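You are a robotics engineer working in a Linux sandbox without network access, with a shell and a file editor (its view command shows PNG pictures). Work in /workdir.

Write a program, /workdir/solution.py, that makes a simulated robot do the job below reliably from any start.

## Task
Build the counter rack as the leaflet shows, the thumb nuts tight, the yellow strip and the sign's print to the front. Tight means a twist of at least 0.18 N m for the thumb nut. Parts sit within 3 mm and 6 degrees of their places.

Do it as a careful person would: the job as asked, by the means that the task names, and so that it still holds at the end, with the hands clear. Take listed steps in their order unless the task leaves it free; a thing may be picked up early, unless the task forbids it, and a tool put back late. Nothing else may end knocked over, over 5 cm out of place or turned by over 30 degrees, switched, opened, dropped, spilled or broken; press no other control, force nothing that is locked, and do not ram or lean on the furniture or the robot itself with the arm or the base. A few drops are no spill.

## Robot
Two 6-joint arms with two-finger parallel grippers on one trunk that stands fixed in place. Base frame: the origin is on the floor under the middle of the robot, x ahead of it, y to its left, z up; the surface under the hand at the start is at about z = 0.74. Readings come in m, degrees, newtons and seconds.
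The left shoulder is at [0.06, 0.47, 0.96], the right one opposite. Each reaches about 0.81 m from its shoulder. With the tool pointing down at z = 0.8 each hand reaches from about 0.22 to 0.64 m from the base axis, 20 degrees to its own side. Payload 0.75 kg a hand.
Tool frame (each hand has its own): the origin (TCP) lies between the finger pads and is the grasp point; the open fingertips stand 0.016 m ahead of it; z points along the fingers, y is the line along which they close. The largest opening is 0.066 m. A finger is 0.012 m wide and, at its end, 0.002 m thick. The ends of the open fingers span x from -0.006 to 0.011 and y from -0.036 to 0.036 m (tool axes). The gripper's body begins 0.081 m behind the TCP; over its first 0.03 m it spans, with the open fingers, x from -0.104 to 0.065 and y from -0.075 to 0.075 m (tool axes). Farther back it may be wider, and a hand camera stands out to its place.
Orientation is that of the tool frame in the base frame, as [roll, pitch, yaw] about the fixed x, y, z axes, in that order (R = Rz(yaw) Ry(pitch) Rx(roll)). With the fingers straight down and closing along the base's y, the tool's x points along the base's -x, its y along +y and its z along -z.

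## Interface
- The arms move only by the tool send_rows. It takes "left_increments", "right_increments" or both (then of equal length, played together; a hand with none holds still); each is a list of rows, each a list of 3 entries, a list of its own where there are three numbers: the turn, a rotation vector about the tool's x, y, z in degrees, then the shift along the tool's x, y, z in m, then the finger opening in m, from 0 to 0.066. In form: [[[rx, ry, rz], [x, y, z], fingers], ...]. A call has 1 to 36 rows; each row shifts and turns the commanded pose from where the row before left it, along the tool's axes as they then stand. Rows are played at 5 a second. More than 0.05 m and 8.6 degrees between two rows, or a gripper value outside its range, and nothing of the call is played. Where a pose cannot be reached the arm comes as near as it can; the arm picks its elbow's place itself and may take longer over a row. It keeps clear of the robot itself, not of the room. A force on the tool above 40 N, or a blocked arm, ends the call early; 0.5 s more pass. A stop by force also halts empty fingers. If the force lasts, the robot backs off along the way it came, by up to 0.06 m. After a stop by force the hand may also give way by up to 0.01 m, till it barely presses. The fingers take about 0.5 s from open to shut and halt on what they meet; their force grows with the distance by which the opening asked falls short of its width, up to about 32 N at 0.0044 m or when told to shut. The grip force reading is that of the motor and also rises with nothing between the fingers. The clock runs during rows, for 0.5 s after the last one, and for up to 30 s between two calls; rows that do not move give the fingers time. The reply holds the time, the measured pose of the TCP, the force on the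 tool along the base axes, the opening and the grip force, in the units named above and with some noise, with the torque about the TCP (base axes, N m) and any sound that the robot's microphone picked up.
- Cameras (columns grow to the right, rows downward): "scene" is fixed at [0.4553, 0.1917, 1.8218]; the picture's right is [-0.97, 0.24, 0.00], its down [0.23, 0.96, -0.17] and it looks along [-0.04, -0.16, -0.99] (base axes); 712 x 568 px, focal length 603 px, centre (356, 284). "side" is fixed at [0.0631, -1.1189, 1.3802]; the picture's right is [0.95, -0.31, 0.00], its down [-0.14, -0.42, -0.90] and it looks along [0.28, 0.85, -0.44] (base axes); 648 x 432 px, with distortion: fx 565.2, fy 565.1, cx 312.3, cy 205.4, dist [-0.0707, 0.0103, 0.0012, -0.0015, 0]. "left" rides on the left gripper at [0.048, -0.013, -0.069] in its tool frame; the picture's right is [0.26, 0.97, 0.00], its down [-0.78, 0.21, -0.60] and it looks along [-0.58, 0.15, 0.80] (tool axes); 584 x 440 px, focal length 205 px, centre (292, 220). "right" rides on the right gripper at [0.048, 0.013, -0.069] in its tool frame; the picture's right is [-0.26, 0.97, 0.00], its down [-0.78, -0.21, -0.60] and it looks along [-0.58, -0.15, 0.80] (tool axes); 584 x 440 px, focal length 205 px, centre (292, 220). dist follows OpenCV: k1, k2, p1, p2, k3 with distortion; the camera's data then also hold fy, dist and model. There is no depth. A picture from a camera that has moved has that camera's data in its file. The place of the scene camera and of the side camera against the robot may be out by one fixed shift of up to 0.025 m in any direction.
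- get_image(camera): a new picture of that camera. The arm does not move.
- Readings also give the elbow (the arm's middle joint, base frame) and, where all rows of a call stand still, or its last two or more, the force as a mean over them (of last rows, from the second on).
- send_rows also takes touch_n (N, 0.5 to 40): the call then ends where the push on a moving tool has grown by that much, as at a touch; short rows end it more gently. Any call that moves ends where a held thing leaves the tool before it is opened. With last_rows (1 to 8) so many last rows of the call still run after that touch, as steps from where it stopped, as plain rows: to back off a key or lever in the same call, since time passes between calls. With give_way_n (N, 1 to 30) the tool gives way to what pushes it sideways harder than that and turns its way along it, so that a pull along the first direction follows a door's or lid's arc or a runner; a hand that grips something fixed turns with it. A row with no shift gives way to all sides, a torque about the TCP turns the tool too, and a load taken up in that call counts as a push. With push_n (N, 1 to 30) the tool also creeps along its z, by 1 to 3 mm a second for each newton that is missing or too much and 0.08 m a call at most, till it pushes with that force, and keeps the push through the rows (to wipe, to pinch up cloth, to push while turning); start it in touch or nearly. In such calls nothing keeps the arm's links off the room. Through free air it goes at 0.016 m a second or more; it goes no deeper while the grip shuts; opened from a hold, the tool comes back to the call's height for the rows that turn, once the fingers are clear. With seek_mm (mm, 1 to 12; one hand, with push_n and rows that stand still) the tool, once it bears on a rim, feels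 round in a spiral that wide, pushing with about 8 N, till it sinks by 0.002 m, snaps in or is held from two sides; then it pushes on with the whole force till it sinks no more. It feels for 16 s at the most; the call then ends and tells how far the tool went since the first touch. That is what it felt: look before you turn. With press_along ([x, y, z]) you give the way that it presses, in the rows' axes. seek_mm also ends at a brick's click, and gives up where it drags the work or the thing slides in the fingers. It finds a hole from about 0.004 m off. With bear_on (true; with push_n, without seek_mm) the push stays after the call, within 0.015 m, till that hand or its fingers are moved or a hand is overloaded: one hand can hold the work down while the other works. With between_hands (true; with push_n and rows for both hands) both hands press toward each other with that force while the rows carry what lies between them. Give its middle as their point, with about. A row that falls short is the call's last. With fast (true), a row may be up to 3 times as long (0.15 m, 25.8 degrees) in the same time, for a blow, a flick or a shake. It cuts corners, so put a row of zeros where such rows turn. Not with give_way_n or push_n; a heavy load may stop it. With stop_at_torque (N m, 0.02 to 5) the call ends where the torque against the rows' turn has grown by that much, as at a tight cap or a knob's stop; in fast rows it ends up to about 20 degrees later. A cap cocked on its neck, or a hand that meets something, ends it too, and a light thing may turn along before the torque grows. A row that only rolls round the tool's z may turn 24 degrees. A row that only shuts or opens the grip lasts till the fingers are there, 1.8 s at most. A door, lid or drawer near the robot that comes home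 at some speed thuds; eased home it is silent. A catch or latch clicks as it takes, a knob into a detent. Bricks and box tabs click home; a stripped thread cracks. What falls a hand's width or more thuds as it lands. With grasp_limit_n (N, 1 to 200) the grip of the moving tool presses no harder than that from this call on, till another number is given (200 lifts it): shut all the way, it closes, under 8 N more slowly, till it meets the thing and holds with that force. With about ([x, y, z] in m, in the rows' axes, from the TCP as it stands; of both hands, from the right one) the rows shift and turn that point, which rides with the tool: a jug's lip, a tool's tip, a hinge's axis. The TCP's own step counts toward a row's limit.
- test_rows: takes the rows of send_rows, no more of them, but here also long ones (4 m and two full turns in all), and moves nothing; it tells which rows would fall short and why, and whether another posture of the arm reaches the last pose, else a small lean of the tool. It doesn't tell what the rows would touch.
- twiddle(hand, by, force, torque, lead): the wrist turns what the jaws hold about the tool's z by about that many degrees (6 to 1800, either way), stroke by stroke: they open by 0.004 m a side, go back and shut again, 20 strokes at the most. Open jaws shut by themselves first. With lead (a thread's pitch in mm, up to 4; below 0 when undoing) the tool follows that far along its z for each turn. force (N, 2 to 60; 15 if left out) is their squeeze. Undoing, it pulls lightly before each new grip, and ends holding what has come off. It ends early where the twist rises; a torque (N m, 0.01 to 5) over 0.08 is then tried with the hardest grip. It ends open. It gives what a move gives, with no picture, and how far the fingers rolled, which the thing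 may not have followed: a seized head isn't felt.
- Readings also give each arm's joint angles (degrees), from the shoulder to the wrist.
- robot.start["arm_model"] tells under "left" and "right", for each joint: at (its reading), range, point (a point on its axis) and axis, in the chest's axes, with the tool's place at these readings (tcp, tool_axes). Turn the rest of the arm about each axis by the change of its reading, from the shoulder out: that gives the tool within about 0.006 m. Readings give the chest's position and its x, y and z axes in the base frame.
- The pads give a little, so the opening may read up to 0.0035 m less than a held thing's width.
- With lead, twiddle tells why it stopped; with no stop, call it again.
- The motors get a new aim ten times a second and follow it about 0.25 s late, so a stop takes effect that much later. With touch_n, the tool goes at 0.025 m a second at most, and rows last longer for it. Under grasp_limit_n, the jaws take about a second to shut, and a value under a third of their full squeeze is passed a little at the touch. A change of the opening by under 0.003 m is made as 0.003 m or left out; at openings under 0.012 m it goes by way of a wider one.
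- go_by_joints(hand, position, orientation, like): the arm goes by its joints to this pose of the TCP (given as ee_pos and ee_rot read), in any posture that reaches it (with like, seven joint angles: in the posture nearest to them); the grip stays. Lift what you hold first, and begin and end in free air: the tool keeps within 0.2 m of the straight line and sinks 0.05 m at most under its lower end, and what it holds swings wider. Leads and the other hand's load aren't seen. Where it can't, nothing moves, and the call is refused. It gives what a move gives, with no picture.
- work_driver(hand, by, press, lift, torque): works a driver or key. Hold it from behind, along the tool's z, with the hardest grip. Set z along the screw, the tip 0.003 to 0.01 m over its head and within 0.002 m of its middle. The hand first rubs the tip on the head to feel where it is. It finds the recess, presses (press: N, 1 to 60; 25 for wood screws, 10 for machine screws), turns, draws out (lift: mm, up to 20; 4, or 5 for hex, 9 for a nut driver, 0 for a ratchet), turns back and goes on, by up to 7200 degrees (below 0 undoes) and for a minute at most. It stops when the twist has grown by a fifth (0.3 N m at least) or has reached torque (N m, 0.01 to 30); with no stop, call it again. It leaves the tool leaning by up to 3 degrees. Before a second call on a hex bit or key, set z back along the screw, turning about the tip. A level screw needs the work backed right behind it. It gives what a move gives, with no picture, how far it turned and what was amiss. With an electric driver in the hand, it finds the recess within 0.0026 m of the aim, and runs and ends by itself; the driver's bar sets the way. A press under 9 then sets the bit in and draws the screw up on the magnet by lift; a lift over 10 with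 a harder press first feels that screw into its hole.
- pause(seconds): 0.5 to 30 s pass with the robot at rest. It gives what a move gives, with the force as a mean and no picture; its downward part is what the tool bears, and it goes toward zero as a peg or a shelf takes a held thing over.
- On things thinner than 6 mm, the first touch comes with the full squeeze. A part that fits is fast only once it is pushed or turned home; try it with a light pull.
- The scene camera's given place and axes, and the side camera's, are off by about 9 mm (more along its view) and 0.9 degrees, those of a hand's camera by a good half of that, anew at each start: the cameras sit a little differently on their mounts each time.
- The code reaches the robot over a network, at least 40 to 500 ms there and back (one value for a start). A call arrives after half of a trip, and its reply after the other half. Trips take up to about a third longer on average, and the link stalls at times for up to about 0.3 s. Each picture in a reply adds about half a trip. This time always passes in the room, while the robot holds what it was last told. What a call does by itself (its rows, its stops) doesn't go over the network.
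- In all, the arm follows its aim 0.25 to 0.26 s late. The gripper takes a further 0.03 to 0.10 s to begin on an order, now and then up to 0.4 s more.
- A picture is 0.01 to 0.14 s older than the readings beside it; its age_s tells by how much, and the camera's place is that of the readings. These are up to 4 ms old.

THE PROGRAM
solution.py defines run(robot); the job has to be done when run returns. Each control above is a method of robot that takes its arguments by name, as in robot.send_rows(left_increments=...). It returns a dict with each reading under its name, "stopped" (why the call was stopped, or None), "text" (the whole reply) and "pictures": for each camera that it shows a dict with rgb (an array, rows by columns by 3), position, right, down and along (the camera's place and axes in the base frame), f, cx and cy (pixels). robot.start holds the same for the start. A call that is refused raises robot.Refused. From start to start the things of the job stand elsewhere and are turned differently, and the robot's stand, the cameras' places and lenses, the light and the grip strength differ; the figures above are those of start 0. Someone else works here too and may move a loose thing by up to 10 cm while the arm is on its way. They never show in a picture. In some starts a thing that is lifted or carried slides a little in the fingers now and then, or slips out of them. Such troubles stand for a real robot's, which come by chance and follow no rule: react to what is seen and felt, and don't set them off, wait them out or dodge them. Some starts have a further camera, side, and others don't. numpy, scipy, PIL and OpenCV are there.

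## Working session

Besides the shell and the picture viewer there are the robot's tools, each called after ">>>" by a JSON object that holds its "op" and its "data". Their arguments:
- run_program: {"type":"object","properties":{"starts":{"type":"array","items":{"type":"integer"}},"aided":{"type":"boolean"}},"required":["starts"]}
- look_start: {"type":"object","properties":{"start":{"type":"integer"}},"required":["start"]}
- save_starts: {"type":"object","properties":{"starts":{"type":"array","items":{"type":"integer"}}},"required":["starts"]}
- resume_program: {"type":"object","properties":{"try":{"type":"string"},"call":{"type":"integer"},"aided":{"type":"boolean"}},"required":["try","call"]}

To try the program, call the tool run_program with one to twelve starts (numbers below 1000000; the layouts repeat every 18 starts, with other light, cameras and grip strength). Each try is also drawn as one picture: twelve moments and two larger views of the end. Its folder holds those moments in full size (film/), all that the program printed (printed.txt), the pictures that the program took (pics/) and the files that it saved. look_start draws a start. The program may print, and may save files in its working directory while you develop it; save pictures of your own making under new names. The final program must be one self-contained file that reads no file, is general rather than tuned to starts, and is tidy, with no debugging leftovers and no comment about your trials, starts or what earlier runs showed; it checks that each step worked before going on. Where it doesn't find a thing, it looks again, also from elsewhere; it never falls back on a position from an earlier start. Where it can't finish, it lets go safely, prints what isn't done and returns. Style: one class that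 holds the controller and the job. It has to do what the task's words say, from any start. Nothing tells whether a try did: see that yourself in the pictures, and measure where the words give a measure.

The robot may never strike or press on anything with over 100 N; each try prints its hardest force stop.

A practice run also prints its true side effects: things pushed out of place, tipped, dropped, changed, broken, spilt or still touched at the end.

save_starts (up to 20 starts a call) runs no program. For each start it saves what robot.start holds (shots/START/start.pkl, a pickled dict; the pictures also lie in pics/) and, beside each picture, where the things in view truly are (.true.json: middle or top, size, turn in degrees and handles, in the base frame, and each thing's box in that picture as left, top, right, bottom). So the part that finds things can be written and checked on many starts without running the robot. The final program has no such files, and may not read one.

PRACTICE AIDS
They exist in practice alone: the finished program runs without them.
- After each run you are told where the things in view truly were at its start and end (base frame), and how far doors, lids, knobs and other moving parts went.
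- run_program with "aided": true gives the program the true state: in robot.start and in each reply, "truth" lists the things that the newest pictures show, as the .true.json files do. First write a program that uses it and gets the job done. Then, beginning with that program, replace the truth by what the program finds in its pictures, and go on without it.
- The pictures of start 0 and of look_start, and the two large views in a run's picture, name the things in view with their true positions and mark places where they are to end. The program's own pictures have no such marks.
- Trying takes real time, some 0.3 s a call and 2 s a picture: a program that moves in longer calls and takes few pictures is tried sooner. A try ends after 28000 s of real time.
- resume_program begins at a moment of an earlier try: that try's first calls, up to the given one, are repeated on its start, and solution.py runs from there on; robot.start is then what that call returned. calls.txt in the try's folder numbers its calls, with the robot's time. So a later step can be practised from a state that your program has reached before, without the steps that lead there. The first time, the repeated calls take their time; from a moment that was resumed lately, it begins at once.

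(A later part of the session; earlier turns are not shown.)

```bash
cd /workdir/src; cat p8_job.py p9_tail.py hook.py xa.py
```

```text
    # ---------------------------------------------------------------- placing the base

    def socket_grips(self, hand, places):
        """The best grips on each socket of the base, with the tool's poses as far as it can follow the places."""
        for socket in SOCKETS:
            options = []
            for yaw, lean in grid(np.arange(0, 360, 30) * DEG, np.array([0, 12, -12, 24, -24]) * DEG):
                grip = gripping((*socket, SOCKET_GRIP), yaw, lean)
                tools = list(takewhile(lambda tool: reachable(hand, shift(z=0.025) @ tool, REACH - 0.005),
                                       (place @ grip for place in places)))
                if len(tools) > 1 and self.clearances(hand, tools[:1], SOCKET_OPENING, [OTHER[hand]]) > 3 * MM:
                    gaps = self.clearances(hand, tools, SOCKET_OPENING, [self.base, OTHER[hand]])
                    rolls = np.abs(np.diff([backward(hand, tool)[5] for tool in tools[:1] + tools]))
                    count = int(np.cumprod((gaps > 0.006) & (rolls < 1)).sum())
                    merit = 30 * min(gaps[:max(count, 1)].min(), 0.02) - abs(lean)
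                    options.append(SimpleNamespace(socket=socket, grip=grip, tools=tools[:count], merit=merit))
            yield from sorted(options, key=lambda option: -len(option.tools) - option.merit)[:6]

    def choose_sockets(self, places):
        """A grip on a socket for each hand, so that they can take the base through as many places as may be."""
        best = (1, 0, ())
        for left, right in product(*(list(self.socket_grips(hand, places)) for hand in HANDS)):
            if left.socket[0] != right.socket[0] and min(len(left.tools), len(right.tools)) >= best[0]:
                apart = [a[1, 3] > b[1, 3] + 0.05 and distances(
                    np.vstack([apply(a, BODY_POINTS), forearm_points("left", a)]), arm_solids("right", b)).min() > 0.02
                    for a, b in zip(left.tools, right.tools)]
                best = max(best, (int(np.cumprod(apart).sum()), left.merit + right.merit, (left, right)),
                           key=lambda option: option[:2])
        return best[0], best[2]

    def slide_base(self, route):
        """Slides the base by two of its sockets, as far along a route as one grip allows; tells whether it could."""
        places = [level(self.base.place, TABLE)] + [lying_at(state) for state in route]
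        count, grips = self.choose_sockets(places)
        if count < 2:
            return False
        paths = {}
        for hand, choice in zip(HANDS, grips):
            self.travel(hand, self.raised(hand, choice.tools[0], choice.tools[0][2, 3] + 0.06), SOCKET_OPENING,
                        other_stays=bool(paths))
            if not self.sight([self.base], self.look(hand), 7, 3).seen:
                raise RuntimeError("the base isn't where it was")
            error = pose((self.base.place @ choice.grip - choice.tools[0])[:3, 3])
            self.close_in(hand, error @ choice.tools[0], 0.022)
            paths[hand] = [backward(hand, error @ tool) for tool in choice.tools[:count]]
        self.send({hand: self.rows_still(hand, 2, 0) for hand in HANDS})
        if min(map(self.opening, HANDS)) < SOCKET_RADIUS:
            raise RuntimeError("the fingers don't hold the base")
        self.follow(paths, 0.05, rest=2)
        for _ in range(2):
            for hand, arm in self.arms.items():
                arm.bias = arm.bias + 0.8 * (arm.goal - self.joints(hand))
            self.play({hand: [self.aim_for(hand, arm.goal)] for hand, arm in self.arms.items()}, rest=2)
        self.shift_parts(self.with_load(self.base), places[count - 1] @ inverse(self.base.place))
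        self.base.examined = False
        for hand in HANDS:
            self.arms[hand].bias = np.zeros(6)
            self.relax(hand)
        self.send({hand: self.rows_still(hand, 2, SOCKET_OPENING) for hand in HANDS})
        for hand in HANDS[::-1]:
            self.rise(hand, 0.05)
            self.park(hand, other_stays=True)
        return True

    def place_base(self):
        """Slides and turns the base until it faces the robot with all its studs in reach."""
        for _ in range(5):
            self.examine(self.base)
            route = base_route(self.base.place, without(self.parts, self.with_load(self.base)), self.table_edge)
            if not route or not self.slide_base(route):
                break
        self.examine(self.base)
        if abs(wrap(heading(self.base.place[:3, 0]) - FACING)) > 20 * DEG:
            raise RuntimeError("the base doesn't come to face the front")

    # ---------------------------------------------------------------- fitting the parts

    def holder(self, kind):
        return next((hand for hand, arm in self.arms.items() if arm.held and arm.held.kind == kind), None)

    def mount(self, part, rack, local):
        """Takes a part to its seat on the rack, lets go of it and checks that it stands there."""
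        style, hand = STYLES[part.kind], self.holder(part.kind)
        if hand is None:
            self.examine(part.carrier or part)
            if part is self.sign:
                self.examine(part)
            choice = self.choose_grip(HANDS, part, [rack[0].place @ local], style.entry + 0.012)
            if choice is None:
                raise RuntimeError("there is no grip for the %s" % part.kind)
            self.pick(part, choice)
            hand = choice.hand
        arm = self.arms[hand]
        seat = self.stance(hand, rack[0].place @ local @ style.spins, inverse(arm.hold), style.opening,
                           style.entry + 0.006, [part])[1]
        if seat is None:
            raise RuntimeError("the %s can't be brought to its place as it is held" % part.kind)
        local = inverse(rack[0].place) @ seat
        self.watcher = OTHER[hand]
        self.post_watcher(hand, rack, seat)
        self.insert(hand, rack, local)
        self.let_go(hand)
        part.carrier = self.base
        if self.watched is None:
            self.watcher, self.watched = hand, rack[0].place
        twist = self.watch(rack, part, spread(part.place, part.place, (0.8, 0.8, 1), (1.5, 1.5, 0.5)))
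        if twist is None:
            raise RuntimeError("the %s isn't seen in its place" % part.kind)
        part.place = part.place @ from_twist(twist)
        _, above, tilt = self.miss(part, rack[0].place @ local)
        if above > 3 * MM or tilt > 3.5 * DEG:
            raise RuntimeError("the %s doesn't stand straight in its place" % part.kind)
        part.fitted = True

    def loose(self, kind):
        """The parts of a kind that aren't fitted yet: first one that is held, then from left to right."""
        return sorted((part for part in self.of_kind(kind) if not part.fitted),
                      key=lambda part: (all(arm.held is not part for arm in self.arms.values()),
                                        part.carrier is not self.base, -part.place[1, 3]))

    def fit_guard(self):
        self.mount(self.guard, [self.base], shift(0, PEGS[0][1], SEAT))

    def fit_post(self, socket):
        self.mount(self.loose("post")[0], [self.base], shift(*socket, SEAT))

    def fit_pan(self):
        posts = self.of_kind("post")
        studs = np.array([apply(inverse(self.base.place) @ post.place, (0, 0, POST_TOP)) for post in posts])
        self.mount(self.pan, [self.base] + posts, shift(*studs[:, :2].mean(0), SEAT + POST_SHOULDER))

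    def fit_sign(self):
        self.mount(self.sign, [self.pan], shift(0, SLOT_Y, PAN_FLOOR))

    # ---------------------------------------------------------------- the thumb nuts

    def stud_seat(self, hand, socket):
        """The pose of a nut that has just slipped onto a stud, tilted as little as the hand's reach demands."""
        foot = apply(self.pan.place, (*socket, POST_TOP - POST_SHOULDER - STYLES["nut"].entry))
        for tilt in range(0, 10):
            seat = pointing(hand, foot, 0, tilt * DEG) @ turn(0, np.pi)
            if reachable(hand, shift(z=0.012) @ seat @ turn(2, np.pi) @ NUT_GRIP, REACH - 0.003):
                return seat
        raise RuntimeError("a stud is out of reach")

    def handy(self, hands, nut, place, rack=(), lean=0):
        """Whether one of these hands can take a nut at this place at this lean, even with the rack built."""
        style, gone, limit = STYLES["nut"], [nut] + self.loose("post") * (lean == 0), 0.8 if lean == 0 else 2.2
        self.reserved = list(rack)
        found = any(self.stance(hand, flat_side_up(place) @ ROUND, nut_grip(side * lean), style.opening, 0.045, gone,
                                limit)[1] is not None for hand in hands for side in {1, -1 if lean else 1})
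        self.reserved = []
        return found

    def move_nut(self, hands, nut, rack=()):
        """Stands a nut where it is handy for one of these hands, or else takes it a step towards that."""
        spots = [spot for spot in self.free_spots(nut, 0.045) if distances(spot[None], rack)[0] > 0.03]
        for takers, attitude, lean in ((hands, 0, 0), (HANDS, 0, 0), (HANDS, 90, 45), (HANDS, 180, 135)):
            seats = [place for spot in spots for place in resting_poses(spot, NUT_RADIUS, NUT_HEIGHT)
                     if abs(tilt_of(place) - attitude * DEG) < DEG and self.handy(takers, nut, place, rack, lean)]
            choice = self.choose_grip(HANDS, nut, seats, 0.012)
            if choice:
                self.pick(nut, choice)
                return self.set_down(choice.hand, choice.seat)
        raise RuntimeError("there is no grip for a nut")

    def sort_nuts(self):
        """Stands up the nuts that have fallen over, and takes those away that the rack would overshadow."""
        route = base_route(self.base.place, without(self.parts, [self.base] + self.of_kind("nut")), self.table_edge)
        rack = moved(lying_at(route[-1]) if route else self.base.place,
                     [box((0, 0, 0.08), (HALF_LENGTH + 0.01, HALF_DEPTH + 0.01, 0.08))])
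        if self.holder("nut"):
            self.put_aside(self.holder("nut"))
        if len(self.of_kind("nut")) < 4:
            raise RuntimeError("a nut isn't found")
        for nut in self.of_kind("nut"):
            for _ in range(5):
                self.examine_nut(nut)
                if tilt_of(nut.place) < 8 * DEG and self.handy(HANDS, nut, nut.place, rack):
                    break
                self.move_nut(HANDS, nut, rack)

    def fetch_nut(self, hand, seat):
        """Gets an upright nut into a hand from above; rights it or hands it on by way of a free spot if need be."""
        holder = self.holder("nut")
        if holder == hand and tilt_of(self.arms[hand].hold @ NUT_GRIP) < 8 * DEG:
            return None
        if holder:
            self.put_aside(holder)
        if not self.loose("nut"):
            raise RuntimeError("no nut is found")
        nut = min(self.loose("nut"), key=lambda part: norm(part.place[:3, 3] - SHOULDER[hand]))
        for _ in range(5):
            self.examine_nut(nut)
            choice = self.choose_grip([hand], nut, [seat], 0.01, [(0, NUT_GRIP)])
            if choice and tilt_of(nut.place) < 8 * DEG:
                return self.pick(nut, choice)
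            self.move_nut([hand], nut)
        raise RuntimeError("the nut doesn't come to stand upright")

    def put_aside(self, hand):
        """Sets the held part down on a free spot of the table."""
        arm = self.arms[hand]
        spots = self.free_spots(arm.held, 0.03 + norm(arm.held.points[:, :2]).max())
        seats = np.array([pose(spot) @ spin for spot in spots for spin in ROUND[::2]])
        seat = self.stance(hand, seats, inverse(arm.hold), STYLES[arm.held.kind].opening, 0.02, [arm.held])[1]
        if seat is None:
            raise RuntimeError("there is no room to put the %s down" % arm.held.kind)
        self.set_down(hand, seat)

    def regrip(self, hand, nut):
        """Lets go of the nut on its stud, rolls the wrist back, grips again and presses down lightly."""
        arm, goal = self.arms[hand], backward(hand, nut.place @ NUT_GRIP)
        arm.goal, arm.way = np.r_[goal[:5], arm.goal[5]], np.zeros(6)
        rows = self.rows_along({hand: [self.aim_for(hand, arm.goal)]})[hand] + self.rows_still(hand, 1)
        rows += self.rows_still(hand, 1, STYLES["nut"].opening)
        rows += self.rows_roll(hand, -STROKE / 2 - arm.goal[5], 23.5 * DEG) + self.rows_still(hand, 1)
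        rows += self.rows_still(hand, 2, 0)
        rows += self.rows_along({hand: [self.pressing_aim(hand, -4 * UP)]})[hand] + self.rows_still(hand, 1)
        self.send({hand: rows})
        self.check_grip(hand, nut)

    def twist(self, hand):
        return self.reading[hand + "_wrist_torque"] @ -self.tool(hand)[:3, 2]

    def draw_tight(self, hand):
        """Turns the gripped nut on in small steps; tells whether the twist has reached its due."""
        twist = 0
        for step in range(30):
            angle = (3 if twist > TIGHT - 0.1 else 6) * DEG
            self.send({hand: self.rows_roll(hand, angle, 3.1 * DEG) + self.rows_still(hand, 1)})
            twist = self.twist(hand)
            if twist > TIGHT or (step > 8 and twist < TIGHT / 2):
                break
        return twist > TIGHT

    def tighten(self, hand, nut):
        """Runs the nut down its stud stroke by stroke and tightens it."""
        floor = self.pan.place[2, 3] + PAN_FLOOR
        for _ in range(15):
            self.regrip(hand, nut)
            free = self.send({hand: self.rows_roll(hand, STROKE, 12 * DEG)}, stop_at_torque=0.1)
            nut.place = shift(z=-min(PITCH * STROKE / (2 * np.pi), nut.place[2, 3] - floor)) @ nut.place
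            if not free:
                self.regrip(hand, nut)
                if self.draw_tight(hand):
                    return
        self.forget(nut)
        raise RuntimeError("the nut turns without drawing tight")

    def fit_nut(self, hand, socket):
        """Puts a nut on a stud, unless one sits there from before, and screws it down."""
        arm, self.watched, seat = self.arms[hand], None, self.stud_seat(hand, socket)
        nut = next((part for part in self.loose("nut") if part is not arm.held
                    and norm((part.place - seat)[:2, 3]) < 0.008 and part.place[2, 3] > self.pan.place[2, 3]), None)
        if nut is None:
            self.fetch_nut(hand, seat)
        grip = NUT_GRIP if nut else inverse(arm.hold)
        seat = self.stance(hand, seat @ ROUND, grip, STYLES["nut"].opening, 0.008, [nut or arm.held])[1]
        if seat is None:
            raise RuntimeError("the nut can't be turned on its stud")
        if nut is None:
            self.make_room(hand, seat[:3, 3])
            self.insert(hand, [self.pan], inverse(self.pan.place) @ seat)
            nut, arm.held = arm.held, None
            nut.place = self.tool(hand) @ arm.hold
        else:
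            nut.place = pose(nut.place[:3, 3], seat[:3, :3])
            self.reach_for(hand, nut, grip)
        nut.place, nut.carrier = pose(nut.place[:3, 3], seat[:3, :3]), self.base
        self.tighten(hand, nut)
        self.relax(hand)
        self.set_grip(hand, STYLES["nut"].opening)
        self.rise(hand, 0.05)
        nut.place, nut.fitted = self.pan.place @ shift(*socket, PAN_FLOOR), True

    # ---------------------------------------------------------------- the job

    def recover(self):
        """Draws both hands up from whatever they are at, and looks at the table anew."""
        for hand, arm in self.arms.items():
            self.relax(hand)
            if arm.held is None and self.tool(hand)[2, 3] < 0.95:
                self.set_grip(hand, min(OPEN, self.opening(hand) + 0.012) if self.opening(hand) > 0.002 else 0)
            if self.tool(hand)[2, 3] < 1:
                self.rise(hand, 0.05)
        if self.scene_fix is not None:
            self.survey()

    def attempt(self, name, step):
        """Does a step, with a fresh look at the table after each fault; tells whether it worked."""
        for tries in range(5):
            try:
                if tries:
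                    self.recover()
                step()
                return True
            except (RuntimeError, self.robot.Refused) as fault:
                print("%s: %s" % (name, fault))
        return False

    def steps(self):
        return ([("finding the parts", self.get_bearings), ("sorting the nuts", self.sort_nuts),
                 ("the base", self.place_base), ("the guard", self.fit_guard)]
                + [("post %d" % (k + 1), partial(self.fit_post, socket)) for k, socket in enumerate(SOCKETS)]
                + [("the top pan", self.fit_pan)]
                + [("nut %d" % (k + 1), partial(self.fit_nut, *stud)) for k, stud in enumerate(zip(STUD_HANDS, SOCKETS))]
                + [("the sign", self.fit_sign)])

    def withdraw(self):
        for hand, arm in self.arms.items():
            if arm.held:
                self.put_aside(hand)
            self.park(hand)

    def build(self):
        undone = list(dropwhile(lambda step: self.attempt(*step), self.steps()))
        self.attempt("clearing the hands", self.withdraw)
        print("Not done: " + ", ".join(name for name, _ in undone) if undone else "The rack is built.")


def run(robot):
    RackBuilder(robot).build()

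import pickle, time, os, traceback
np.set_printoptions(precision=4, suppress=True, linewidth=170)
NAMES={'rack base':'base','top pan':'pan','rack post':'post','thumb nut':'nut','wire guard':'guard','price sign':'sign','post board':'post board','sign board':'sign board'}
def tw(M): t=to_twist(M); return np.r_[t[:3]*1e3,t[3:]/DEG].round(1)
class Spy:
    def __init__(s,robot): s.r=robot; s.start=robot.start; s.Refused=robot.Refused; s.n=0; s.calls=[]; s.truth=robot.start.get('truth'); s.t=0
    def __getattr__(s,name):
        def call(**kw):
            s.n+=1
            try: r=getattr(s.r,name)(**kw)
            except s.Refused as e:
                s.log('REFUSED',name,e); raise
            if r.get('truth'): s.truth=r['truth']
            s.t=r.get('t',s.t)
            s.calls.append((s.n,name,kw,{k:v for k,v in r.items() if k not in('pictures',)}))
            if r.get('stopped'): s.log('STOP',name,r['stopped'][:150])
            ex=[k for k in r if not k.startswith(('left_','right_','chest')) and k not in('t','stopped','text','pictures','truth','taken') and 'allow' not in k and not k.startswith('stop')]
            if ex: s.log('EXTRA',name,str({k:r[k] for k in ex})[:300])
            return r
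        return call
    def log(s,*a):
        with open('log.txt','a') as f: print('[%d]'%s.n,*a,file=f)
DEV=[None]; _locate=locate; _joined=joined
def joined(parts):
    o=_joined(parts)
    if len(parts)>1: o.__name__=parts[0].kind.replace(' ','')+'+'
    return o
def locate(views,outline,place,basis,solids=()):
    f=_locate(views,outline,place,basis,solids); s=DEV[0]; name=outline.__name__.replace('_outline','')
    if not s.quiet:
        s.log('  fit',views[0].__dict__.get('hand'),name,f.count,round(f.share,2),'strain',round(f.strain,1),tw(inverse(place)@f.place),'sd',(norm(f.doubt[:3])*1e3).round(1))
        for v in views: s.draw(v,[(outline,f.place)],name,solids)
    return f
def quietly(name):
    def call(s,*a):
        q,s.quiet=s.quiet,True
        try: return getattr(RackBuilder,name)(s,*a)
        finally: s.quiet=q
    return call
class Dev(RackBuilder):
    def __init__(s,robot):
        super().__init__(Spy(robot)); s.views=[]; s.quiet=False; s.log=s.robot.log; DEV[0]=s
    calibrate=quietly('calibrate'); spot_flat=quietly('spot_flat')
    def look(s,hand):
        v=super().look(hand)
        s.views.append(dict(n=s.robot.n,hand=hand,camera=v.camera,tool=v.tool,joints=v.joints,opening=v.opening,focal=v.focal,centre=v.centre,doubt=1.5,
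            parts=[(p.kind,p.place.copy()) for p in s.parts],hold={h:(a.held.kind,a.hold.copy()) if a.held else None for h,a in s.arms.items()},tools={h:s.tool(h) for h in HANDS},truth=s.robot.truth))
        v.n=s.robot.n
        return v
    def settle(s,hand,goal,point=PINCH,**kw):
        n=s.robot.n; e0=apply(s.tool(hand),point)-apply(goal,point); ok=super().settle(hand,goal,point,**kw)
        s.log('settle',hand,ok,s.robot.n-n,(e0*1e3).round(1),'->',((apply(s.tool(hand),point)-apply(goal,point))*1e3).round(1),tw(s.tool(hand)@inverse(goal))[3:]); return ok
    def survey(s):
        try: super().survey()
        finally: s.log('SURVEY edge',s.table_edge,'leaflet',s.leaflet.place[:2,3],[(p.kind,s.err(p)) for p in s.parts if p.kind in FLAT or p.kind=='nut'])
    def err(s,p):
        c=apply(p.place,(p.points.min(0)+p.points.max(0))/2); T=s.true(p.kind,c)
        if not T: return c.round(3).tolist()
        return ((c-T[0][0])*1e3).round().astype(int).tolist()+([round(wrap(heading(p.place[:3,0])-T[0][1]*DEG)/DEG)] if p.kind not in('nut','post') else [])
    def examine_nut(s,nut):
        if nut.examined: return
        try: quietly('examine_nut')(s,nut)
        finally: s.log('nut examined',nut.examined,s.err(nut),'tilt',round(tilt_of(nut.place)/DEG),s.true('nut',nut.place[:3,3]))
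    def pick(s,part,c):
        t=part.place@c.take@c.grip; u=c.seat@c.grip
        s.log('PICK',part.kind,c.hand,'cost %.1f'%c.cost,'lean',round(180-tilt_of(t)/DEG),round(180-tilt_of(u)/DEG),(backward(c.hand,t)/DEG).round(),(backward(c.hand,u)/DEG).round(),'to',c.seat[:3,3])
        super().pick(part,c); s.log('  held',tw(s.arms[c.hand].hold@c.grip),'open',s.opening(c.hand),s.true(part.kind,part.place[:3,3]))
    def post_watcher(s,hand,rack,seat):
        super().post_watcher(hand,rack,seat); t=s.tool(OTHER[hand]); s.log('WATCHER',s.watched is not None,apply(t,LENS)-seat[:3,3],round(180-tilt_of(t)/DEG))
    def miss(s,part,seat):
        m=super().miss(part,seat); s.log('miss',part.kind,tw(inverse(seat)@part.place),'TRUE',s.true_rel(part)); return m
    def true_rel(s,part):
        ref='pan' if part.kind in('nut','sign') else 'base'; B=s.true(ref); T=s.true(part.kind,part.place[:3,3])
        if not(B and T): return None
        M=shift(*B[0][0][:2],TABLE)@turn(2,B[0][1]*DEG)
        return (apply(inverse(M),T[0][0])*1e3).round(1),'tilt',T[0][2],'yaw',round(wrap((T[0][1]-B[0][1])*DEG)/DEG),T[0][3]
    def slide_base(s,route):
        r=super().slide_base(route); s.picture('scene'); s.log('SLID',s.err(s.base),len(route),r,s.base.place[:2,3],round(heading(s.base.place[:3,0])/DEG)); return r
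    def choose_sockets(s,places):
        c,P=super().choose_sockets(places); s.log('PINS',c,len(places),[(p.socket,round(180-tilt_of(p.tools[0])/DEG),round(p.merit,2)) for p in P]); return c,P
    def regrip(s,hand,nut):
        if s.robot.truth: s.picture(hand)
        s.log('  regrip z',(s.tool(hand)[:3,3]-nut.place[:3,3]).round(4),'F',s.reading[hand+'_wrist_force'],'T',s.reading[hand+'_wrist_torque'][2],s.true_rel(nut)); super().regrip(hand,nut)
    def twist(s,hand):
        t=super().twist(hand); s.log('  twist %.2f'%t,round(s.read_joints(hand)[5]/DEG,1)); return t
    def attempt(s,name,step):
        if s.only and name not in s.only: return True
        s.log('=====',name,'t',s.robot.t,'cpu',round(time.process_time()))
        def wrapped():
            try: step()
            except Exception as e: s.log('FAULT',e,[f.name for f in traceback.extract_tb(e.__traceback__)][1:]); raise
        ok=super().attempt(name,wrapped); s.checkpoint(name.replace(' ','')); s.dump(); return ok
    def recover(s):
        s.faults+=1
        if s.faults>s.max_faults: raise KeyboardInterrupt
        super().recover()
    only=None; faults=0; max_faults=5
    def draw(s,view,items,name,solids=()):
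        im=cv2.resize((255*(view.rgb[...,::-1]/255.)**.7).astype(np.uint8),None,fx=2,fy=2,interpolation=cv2.INTER_CUBIC)
        for outline,place in items:
            _,px,_=edges_in(view,outline,place,solids)
            for u in px[in_sight(view,px)]: cv2.circle(im,tuple((((u+.5)*2-.5)*16).round().astype(int)),14,(0,255,0),-1,cv2.LINE_AA,4)
        cv2.imwrite('v%03d_%s.jpg'%(getattr(view,'n',0),name.replace(' ','')),im,[1,80])
    def true(s,kind,near=None):
        T=[t for t in s.robot.truth or [] if NAMES.get(t['name'])==kind]
        if near is not None: T=sorted(T,key=lambda t:norm(np.array(t['centre'][:2])-near[:2]))[:1]
        return [(t['centre'],t.get('yaw'),t.get('tilt'),t.get('foot_top_z')) for t in T]
    def state(s,hand,note=''):
        r=s.reading; s.log(note,hand,'tcp',s.tool(hand)[:3,3],'F',r.get(hand+'_mean force',r[hand+'_wrist_force']),'T',r[hand+'_wrist_torque'],'open',r[hand+'_opening'],r[hand+'_gripper_force'],'lag',((s.arms[hand].aim-s.read_joints(hand))/DEG).round(1))
    def checkpoint(s,name):
        st={k:v for k,v in s.__dict__.items() if k not in('robot','reading','views','log','only','faults','max_faults')}
        parts=s.parts+[a.held for a in s.arms.values() if a.held]
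        for p in parts: p.outline=None
        pickle.dump(st,open('ck_%s.pkl'%name,'wb'))
        for p in parts: p.outline=KINDS[p.kind][0]
        s.log('CHECKPOINT',name)
    def restore(s,path):
        s.__dict__.update(pickle.load(open(path,'rb')))
        for p in s.parts:
            q=make_part(p.kind,p.place); p.outline,p.solids,p.points=q.outline,q.solids,q.points
    def dump(s):
        pickle.dump(s.views,open('views.pkl','wb')); pickle.dump(s.robot.calls,open('calls.pkl','wb'))
def run(robot):
    d=Dev(robot); t=time.time()
    try: experiment(d)
    except (Exception,KeyboardInterrupt):
        print(traceback.format_exc()[-600:])
    finally: d.dump(); print('real',round(time.time()-t),'cpu',round(time.process_time()),'calls',d.robot.n)
def experiment(s): s.build()
```

```bash
cd /workdir/runs; ls | tail -8; cd 024_start14; ls ck_*; grep -n "CHECKPOINT" log.txt; tail -30 log.txt | cut -c1-260; grep -n "" calls.txt | sed -n '228,245p' | cut -c1-160; cat /workdir/tmp/ed.py; cat /workdir/tmp/calls.py
```

```text
022_start11
022_start2
022_start4
023_start4
024_start10
024_start14
024_start2
024_start4
ck_findingtheparts.pkl
ck_post1.pkl
ck_post2.pkl
ck_post3.pkl
ck_post4.pkl
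ck_sortingthenuts.pkl
ck_thebase.pkl
ck_theguard.pkl
5:[25] CHECKPOINT findingtheparts
18:[61] CHECKPOINT sortingthenuts
30:[88] CHECKPOINT thebase
59:[115] CHECKPOINT theguard
89:[147] CHECKPOINT post1
122:[181] CHECKPOINT post2
155:[210] CHECKPOINT post3
182:[236] CHECKPOINT post4
[245]   fit left pan 52 0.63 strain 0.8 [ 1.9 -0.3 -1.8 -0.5 -0.4  0.2] sd [1.9 0.2 0.5]
[245]   held [-1.7 -0.1  2.5  0.7 -0.5 -0.2] open 0.0028 [([0.419, 0.465, 0.796], -87.0, 2, [0.781, 0.811])]
[247]   fit right base+ 209 0.47 strain 3.1 [ 0.7  8.1 -1.8  1.1 -0.1 -0.8] sd [1.1 0.3 1.2]
[247] WATCHER True [ 0.0726 -0.1945  0.114 ] 56
[249]   fit left pan 67 0.77 strain 0.8 [ 0.7  0.5 -0.5 -0.2  0.3  0.3] sd [1.5 0.2 0.4]
[249]   fit left base+ 34 0.89 strain 0.8 [0.8 3.1 0.4 0.1 0.1 0.3] sd [2.3 1.6 2.1]
[250]   fit right base+ 48 0.35 strain 1.1 [ 0.7  0.8  0.6  0.  -0.3 -0. ] sd [1.5 0.7 1.4]
[250] FAULT the rack isn't where it was ['fit_pan', 'mount', 'insert', 'measure', 'watch']
[257] SURVEY edge 0.28 leaflet [0.7   0.124] [('base', [0, -3, 0, 0]), ('pan', [6, -5, 0, 0]), ('post board', [0.488, -0.159, 0.752]), ('sign board', [0.58, 0.402, 0.757]), ('nut', [-5, -3, -1]), ('nut', [-4, -4, -3]), ('nut', [-3, -4, -3]), ('nut', [-4, -1, -
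[259]   fit right base+ 235 0.52 strain 2.0 [-2.3  5.  -1.6  0.5  0.3 -0.6] sd [0.8 0.3 0.9]
[259] WATCHER True [ 0.0713 -0.1937  0.113 ] 56
[261]   fit left pan 68 0.79 strain 1.2 [ 1.8  0.3 -0.8  0.4 -0.   0. ] sd [1.5 0.2 0.4]
[261]   fit left base+ 44 0.88 strain 0.7 [-1.8 -0.3 -0.1  0.   0.1  0.6] sd [1.  0.8 2.1]
[262]   fit right base+ 42 0.28 strain 0.5 [-0.   0.8  0.2 -0.  -0.1  0. ] sd [1.6 0.7 1.3]
[262] FAULT the rack isn't where it was ['fit_pan', 'mount', 'insert', 'measure', 'watch']
[269] SURVEY edge 0.28 leaflet [0.7   0.124] [('base', [0, -2, 0, 0]), ('pan', [9, -4, 0, 0]), ('post board', [0.488, -0.158, 0.752]), ('sign board', [0.579, 0.402, 0.757]), ('nut', [-5, -3, -1]), ('nut', [-4, -4, -3]), ('nut', [-3, -4, -3]), ('nut', [-4, -1, 
[271]   fit right base+ 231 0.51 strain 2.9 [-2.1  4.7 -1.6  0.9  0.3 -0.7] sd [0.8 0.3 0.9]
[271] WATCHER True [ 0.073  -0.1926  0.114 ] 56
[273]   fit left pan 58 0.67 strain 0.2 [-0.1 -0.2  0.1 -0.1  0.  -0. ] sd [1.5 0.3 0.4]
[273]   fit left base+ 41 0.84 strain 0.6 [-1.3 -0.1  0.1  0.1  0.1  0.4] sd [1.  0.8 2.1]
[274]   fit right base+ 30 0.21 strain 0.4 [-0.3  0.4  0.1 -0.1 -0.   0.1] sd [1.7 0.9 1.3]
[274] FAULT the rack isn't where it was ['fit_pan', 'mount', 'insert', 'measure', 'watch']
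[281] SURVEY edge 0.28 leaflet [0.7   0.124] [('base', [0, -2, 0, 0]), ('pan', [9, -5, -1, 0]), ('post board', [0.488, -0.158, 0.752]), ('sign board', [0.579, 0.402, 0.757]), ('nut', [-5, -3, -1]), ('nut', [-4, -4, -3]), ('nut', [-3, -4, -3]), ('nut', [-4, -1,
[283]   fit right base+ 259 0.57 strain 1.8 [-0.6  5.7 -0.   0.5  0.3 -0.4] sd [0.7 0.2 0.7]
[283] WATCHER True [ 0.072  -0.1928  0.1125] 56
[285]   fit left pan 63 0.74 strain 0.6 [-0.4 -0.4  0.2 -0.1 -0.1 -0.3] sd [1.5 0.2 0.4]
[285]   fit left base+ 41 0.85 strain 0.6 [-1.4 -0.3  0.   0.   0.1  0.5] sd [1.  0.9 2.1]
[286]   fit right base+ 51 0.35 strain 3.3 [ 0.9  2.5  4.4  0.6 -0.4 -0.3] sd [1.5 0.7 1.1]
[286] FAULT the rack isn't where it was ['fit_pan', 'mount', 'insert', 'measure', 'watch']
[293] SURVEY edge 0.28 leaflet [0.7   0.124] [('base', [0, -1, 0, 1]), ('pan', [8, -5, -1, 0]), ('post board', [0.488, -0.158, 0.752]), ('sign board', [0.579, 0.402, 0.757]), ('nut', [-5, -3, -1]), ('nut', [-4, -4, -3]), ('nut', [-3, -4, -3]), ('nut', [-4, -1,
228:228 484.9 s get_image
229:229 487.5 s send_rows
230:230 489.6 s send_rows
231:231 489.8 s get_image
232:232 490.6 s get_image
233:233 492.3 s send_rows
234:234 493.6 s send_rows
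235:235 495.7 s send_rows
236:236 495.9 s get_image
237:237 500.2 s send_rows
238:238 500.4 s get_image
239:239 505.3 s send_rows
240:240 505.5 s get_image
241:241 508.2 s send_rows
242:242 509.9 s send_rows
243:243 511.2 s send_rows
244:244 513.5 s send_rows
245:245 513.7 s get_image
import os
def sub(f,a,b,n=1):
    f=os.path.join('/workdir/src',f); s=open(f).read(); assert a in s,(f,a); open(f,'w').write(s.replace(a,b,n))
def between(f,a,b,new):
    f=os.path.join('/workdir/src',f); s=open(f).read(); i=s.index(a); j=s.index(b,i) if b else len(s); open(f,'w').write(s[:i]+new+s[j:])
import sys; sys.path.insert(0,'/workdir/src')
from lib import *
run,a,b=sys.argv[1],int(sys.argv[2]),int(sys.argv[3])
for n,name,kw,r in pickle.load(open(f'/workdir/runs/{run}/calls.pkl','rb')):
    if a<=n<=b and name!='get_image':
        print(n,name[:4],*['%s %d p%s F%s o%.1f'%(h[0].upper(),len(kw.get(h+'_increments',[])),np.round(np.array(r[h+'_ee_pos'])*1e3).astype(int),np.round(r[h+'_wrist_force']).astype(int),r[h+'_opening']*1e3) for h in HANDS if h+'_increments' in kw or kw.get('hand')==h],(r.get('stopped') or '')[:100],*[k[:40]+':'+str(r[k])[:150] for k in r if 'reach' in k or 'sound' in k])
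```

```bash
cd /workdir/runs/024_start14; ls v24* v25*; cat /workdir/tools_m.py; python3 /workdir/tools_m.py /workdir/tmp/m.png 2 0.75 v247_base+.jpg v250_base+.jpg v249_pan.jpg v249_base+.jpg
```

```text
v240_pan.jpg
v245_pan.jpg
v247_base+.jpg
v249_base+.jpg
v249_pan.jpg
v250_base+.jpg
v259_base+.jpg
import cv2, numpy as np, sys
# montage: out cols scale files...
out=sys.argv[1]; cols=int(sys.argv[2]); sc=float(sys.argv[3]); ims=[]
for f in sys.argv[4:]:
    box=None
    if '@' in f: f,b=f.split('@'); box=[int(x) for x in b.split(',')]
    im=cv2.imread(f)
    if box: im=im[box[1]:box[3],box[0]:box[2]]
    im=cv2.resize(im,None,fx=sc,fy=sc,interpolation=cv2.INTER_CUBIC if sc>1 else cv2.INTER_AREA)
    cv2.putText(im,f.split('/')[-1][:-4],(4,14),0,0.5,(0,255,255),1)
    ims.append(im)
h=max(i.shape[0] for i in ims); w=max(i.shape[1] for i in ims)
ims=[cv2.copyMakeBorder(i,0,h-i.shape[0],0,w-i.shape[1],0) for i in ims]
while len(ims)%cols: ims.append(np.zeros_like(ims[0]))
cv2.imwrite(out,np.vstack([np.hstack(ims[i:i+cols]) for i in range(0,len(ims),cols)]))
```

View /workdir/tmp/m.png

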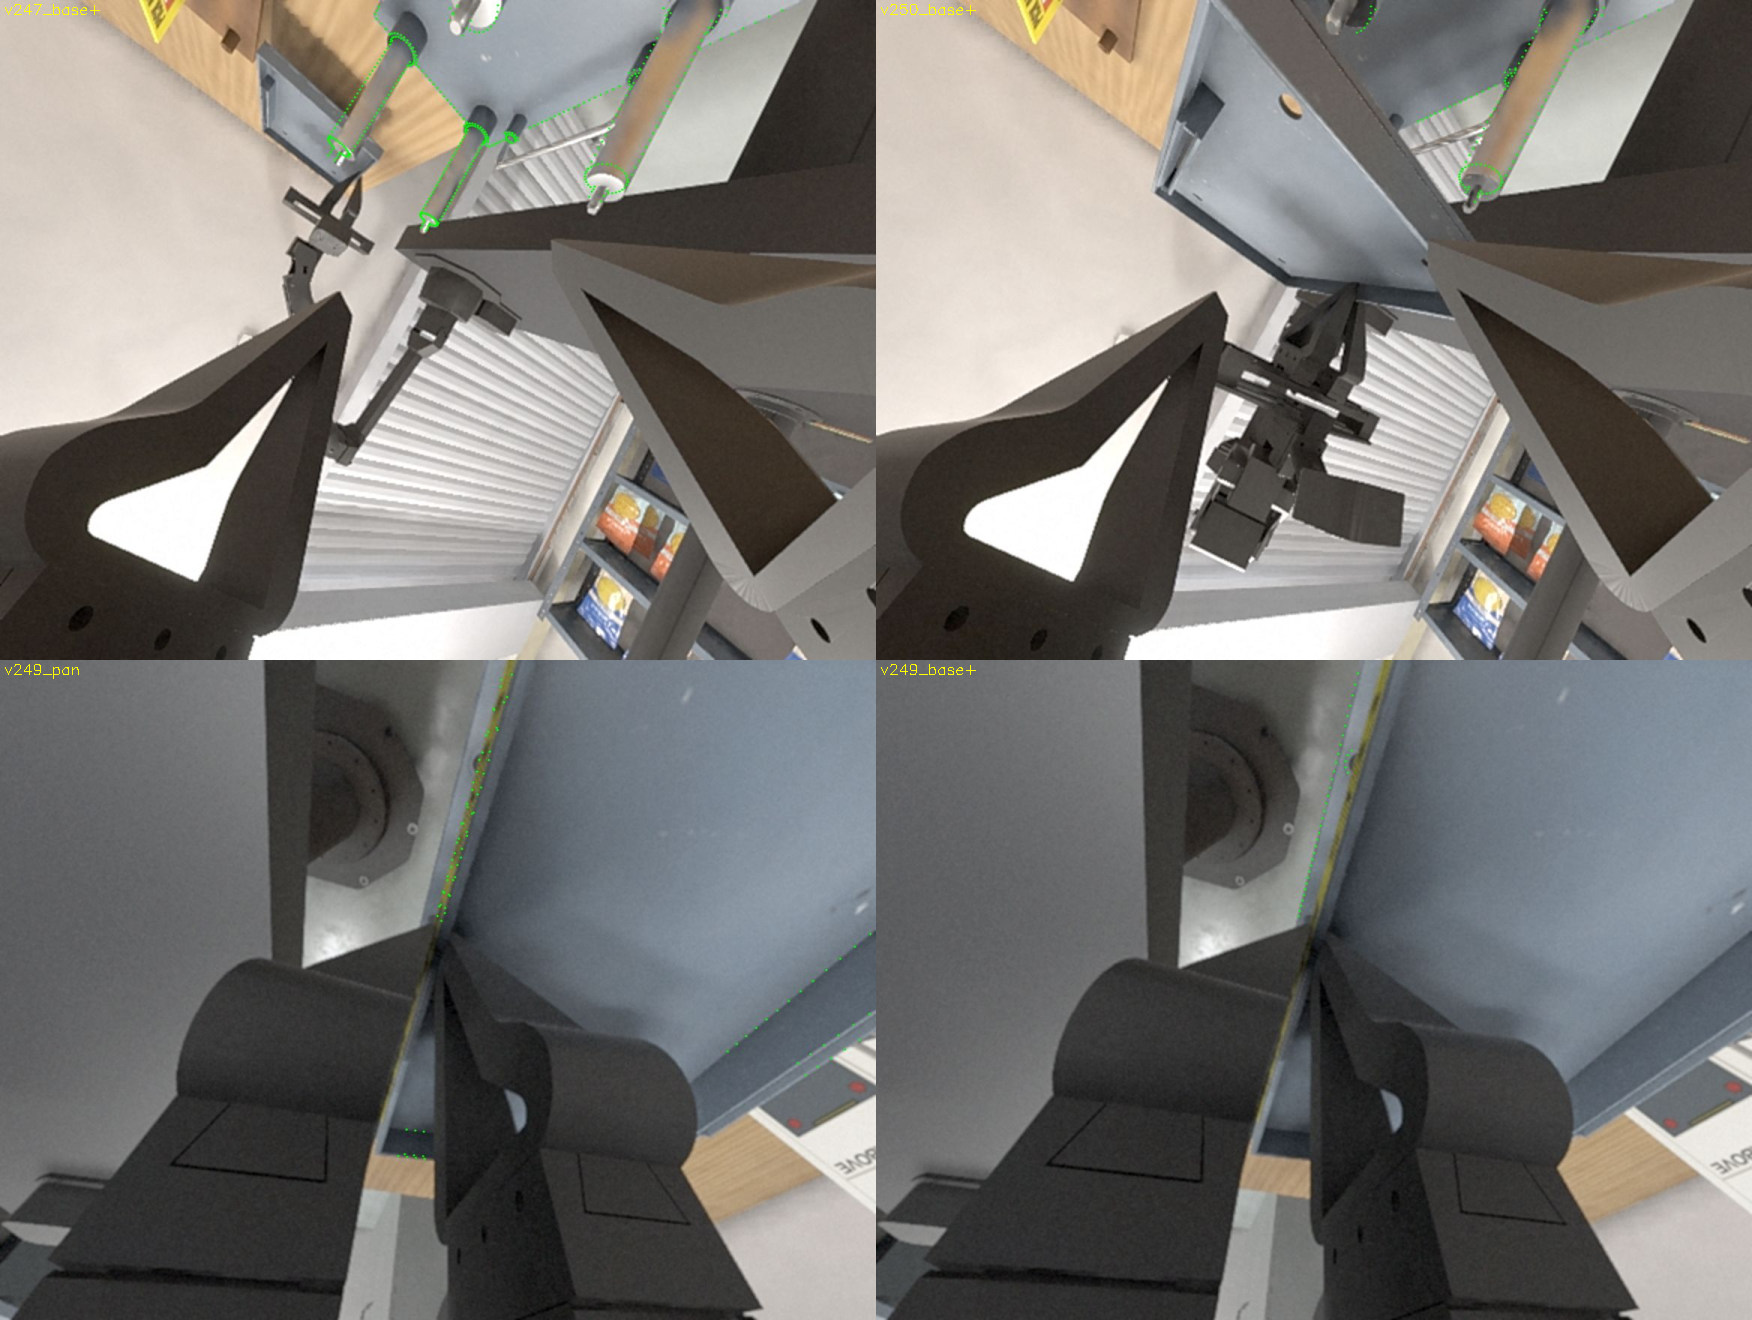

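```bash
cd /workdir/runs/024_start2; grep -n "PINS\|SLID\|FAULT\|STOP\|=====" log.txt | cut -c1-250; n=$(grep -m1 PINS log.txt | sed 's/\[\([0-9]*\)\].*/\1/'); python3 /workdir/tmp/calls.py 024_start2 $n $((n+48))
```

```text
1:[0] ===== finding the parts t 0 cpu 0
6:[25] ===== sorting the nuts t 67.6 cpu 13
19:[60] ===== the base t 144.7 cpu 29
22:[63] PINS 25 41 [((0.095, -0.048), 0, np.float64(0.6)), ((-0.095, 0.048), 24, np.float64(0.17))]
27:[88] SLID [-4, -1, 1, 3] 40 True [0.402 0.017] -168
30:[90] PINS 19 19 [((-0.095, -0.048), 0, np.float64(0.6)), ((0.095, 0.048), 0, np.float64(0.6))]
35:[105] STOP send_rows stopped in row 9 (right hand): the held thing left the tool; the commanded pose is now the measured one
36:[105] FAULT stopped in row 9 (right hand): the held thing left the tool; the commanded pose is now the measured one ['place_base', 'slide_base', 'slide_base', 'follow', 'play', 'send']
42:[165] ===== clearing the hands t 449.2 cpu 96
64 send L 9 p[516 118 837] F[-20  15  -1] o43.9 
66 send L 6 p[518 117 797] F[ 1 -1  4] o43.9 
67 send L 10 p[516 114 799] F[ 4 -4  4] o43.9 
68 send L 10 p[518 116 799] F[ 4 -5  3] o43.9 
69 send L 6 p[518 116 776] F[-2  0  4] o43.9 
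70 send R 24 p[417 -58 838] F[2 2 4] o43.9 
72 send R 6 p[417 -61 798] F[-1 -1  3] o43.9 
73 send R 10 p[417 -62 796] F[ -6 -10   2] o43.9 
74 send R 10 p[417 -59 800] F[-1 -2  4] o43.9 
75 send R 10 p[418 -60 798] F[1 3 4] o43.9 
76 send R 6 p[417 -61 775] F[-5 -8  3] o43.9 
77 send L 2 p[516 117 772] F[-7  5  2] o28.2 R 2 p[418 -60 775] F[-3 -7  4] o28.2 
78 send L 29 p[308  54 771] F[-12  27   2] o27.9 R 29 p[506  -8 777] F[-19 -23   8] o27.5 
79 send L 3 p[305  48 771] F[-13  26   0] o27.5 R 3 p[506  -6 776] F[-15 -22   6] o27.5 
80 send L 3 p[304  47 771] F[-8 18  0] o27.9 R 3 p[507  -4 776] F[-17 -26   7] o27.5 
81 send L 3 p[304  47 771] F[-3  1 -4] o27.9 
82 send R 3 p[506  -4 777] F[-5 -5 -2] o27.5 
83 send L 2 p[304  48 771] F[-1  2 -2] o43.9 R 2 p[506  -2 777] F[ 9 10 -2] o43.5 
84 send R 7 p[508  -2 828] F[ 1  0 -7] o43.9 
85 send R 25 p[ 305 -689 1049] F[ 8 -7  1] o43.9 
86 send L 7 p[306  46 824] F[-2  3 -6] o43.9 
87 send L 22 p[ 306  675 1048] F[16 -5  0] o43.9 
89 send L 23 p[358  75 885] F[0 2 4] o66.0 
91 send L 13 p[492  85 835] F[-17  16  -1] o43.9 
93 send L 6 p[496  79 798] F[-16  16   3] o43.9 
94 send L 10 p[496  76 800] F[-18  17   2] o43.9 
95 send L 10 p[494  80 800] F[-10  10   2] o43.9 
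96 send L 10 p[495  78 797] F[ 3 -3  2] o43.9 
97 send L 6 p[492  80 774] F[ 2 -1  4] o43.9 
98 send R 24 p[313 -32 833] F[-1 -4  2] o43.9 
100 send R 6 p[314 -34 792] F[-1  1  4] o43.9 
101 send R 10 p[318 -33 794] F[0 2 5] o43.9 
102 send R 10 p[316 -32 794] F[1 2 4] o43.9 
103 send R 6 p[316 -34 771] F[1 2 4] o43.9 
104 send L 2 p[491  79 772] F[ 11 -11   7] o27.5 R 2 p[317 -34 770] F[1 2 8] o28.9 
105 send L 22 p[439 117 773] F[-2  1  0] o27.2 R 22 p[372 -71 774] F[1 1 0] o0.0 stopped in row 9 (right hand): the held thing left the tool; the commanded pose is now the measured 
106 send L 3 p[439 117 773] F[-1  1  0] o27.2 
107 send L 2 p[439 117 773] F[-1  1  1] o39.1 
108 send L 7 p[439 118 821] F[-2  3 -6] o39.1 
109 send R 3 p[372 -71 774] F[2 4 0] o0.0 
110 send R 2 p[372 -71 774] F[3 3 0] o0.0 
111 send R 7 p[372 -72 822] F[ 1  0 -7] o0.0 
```

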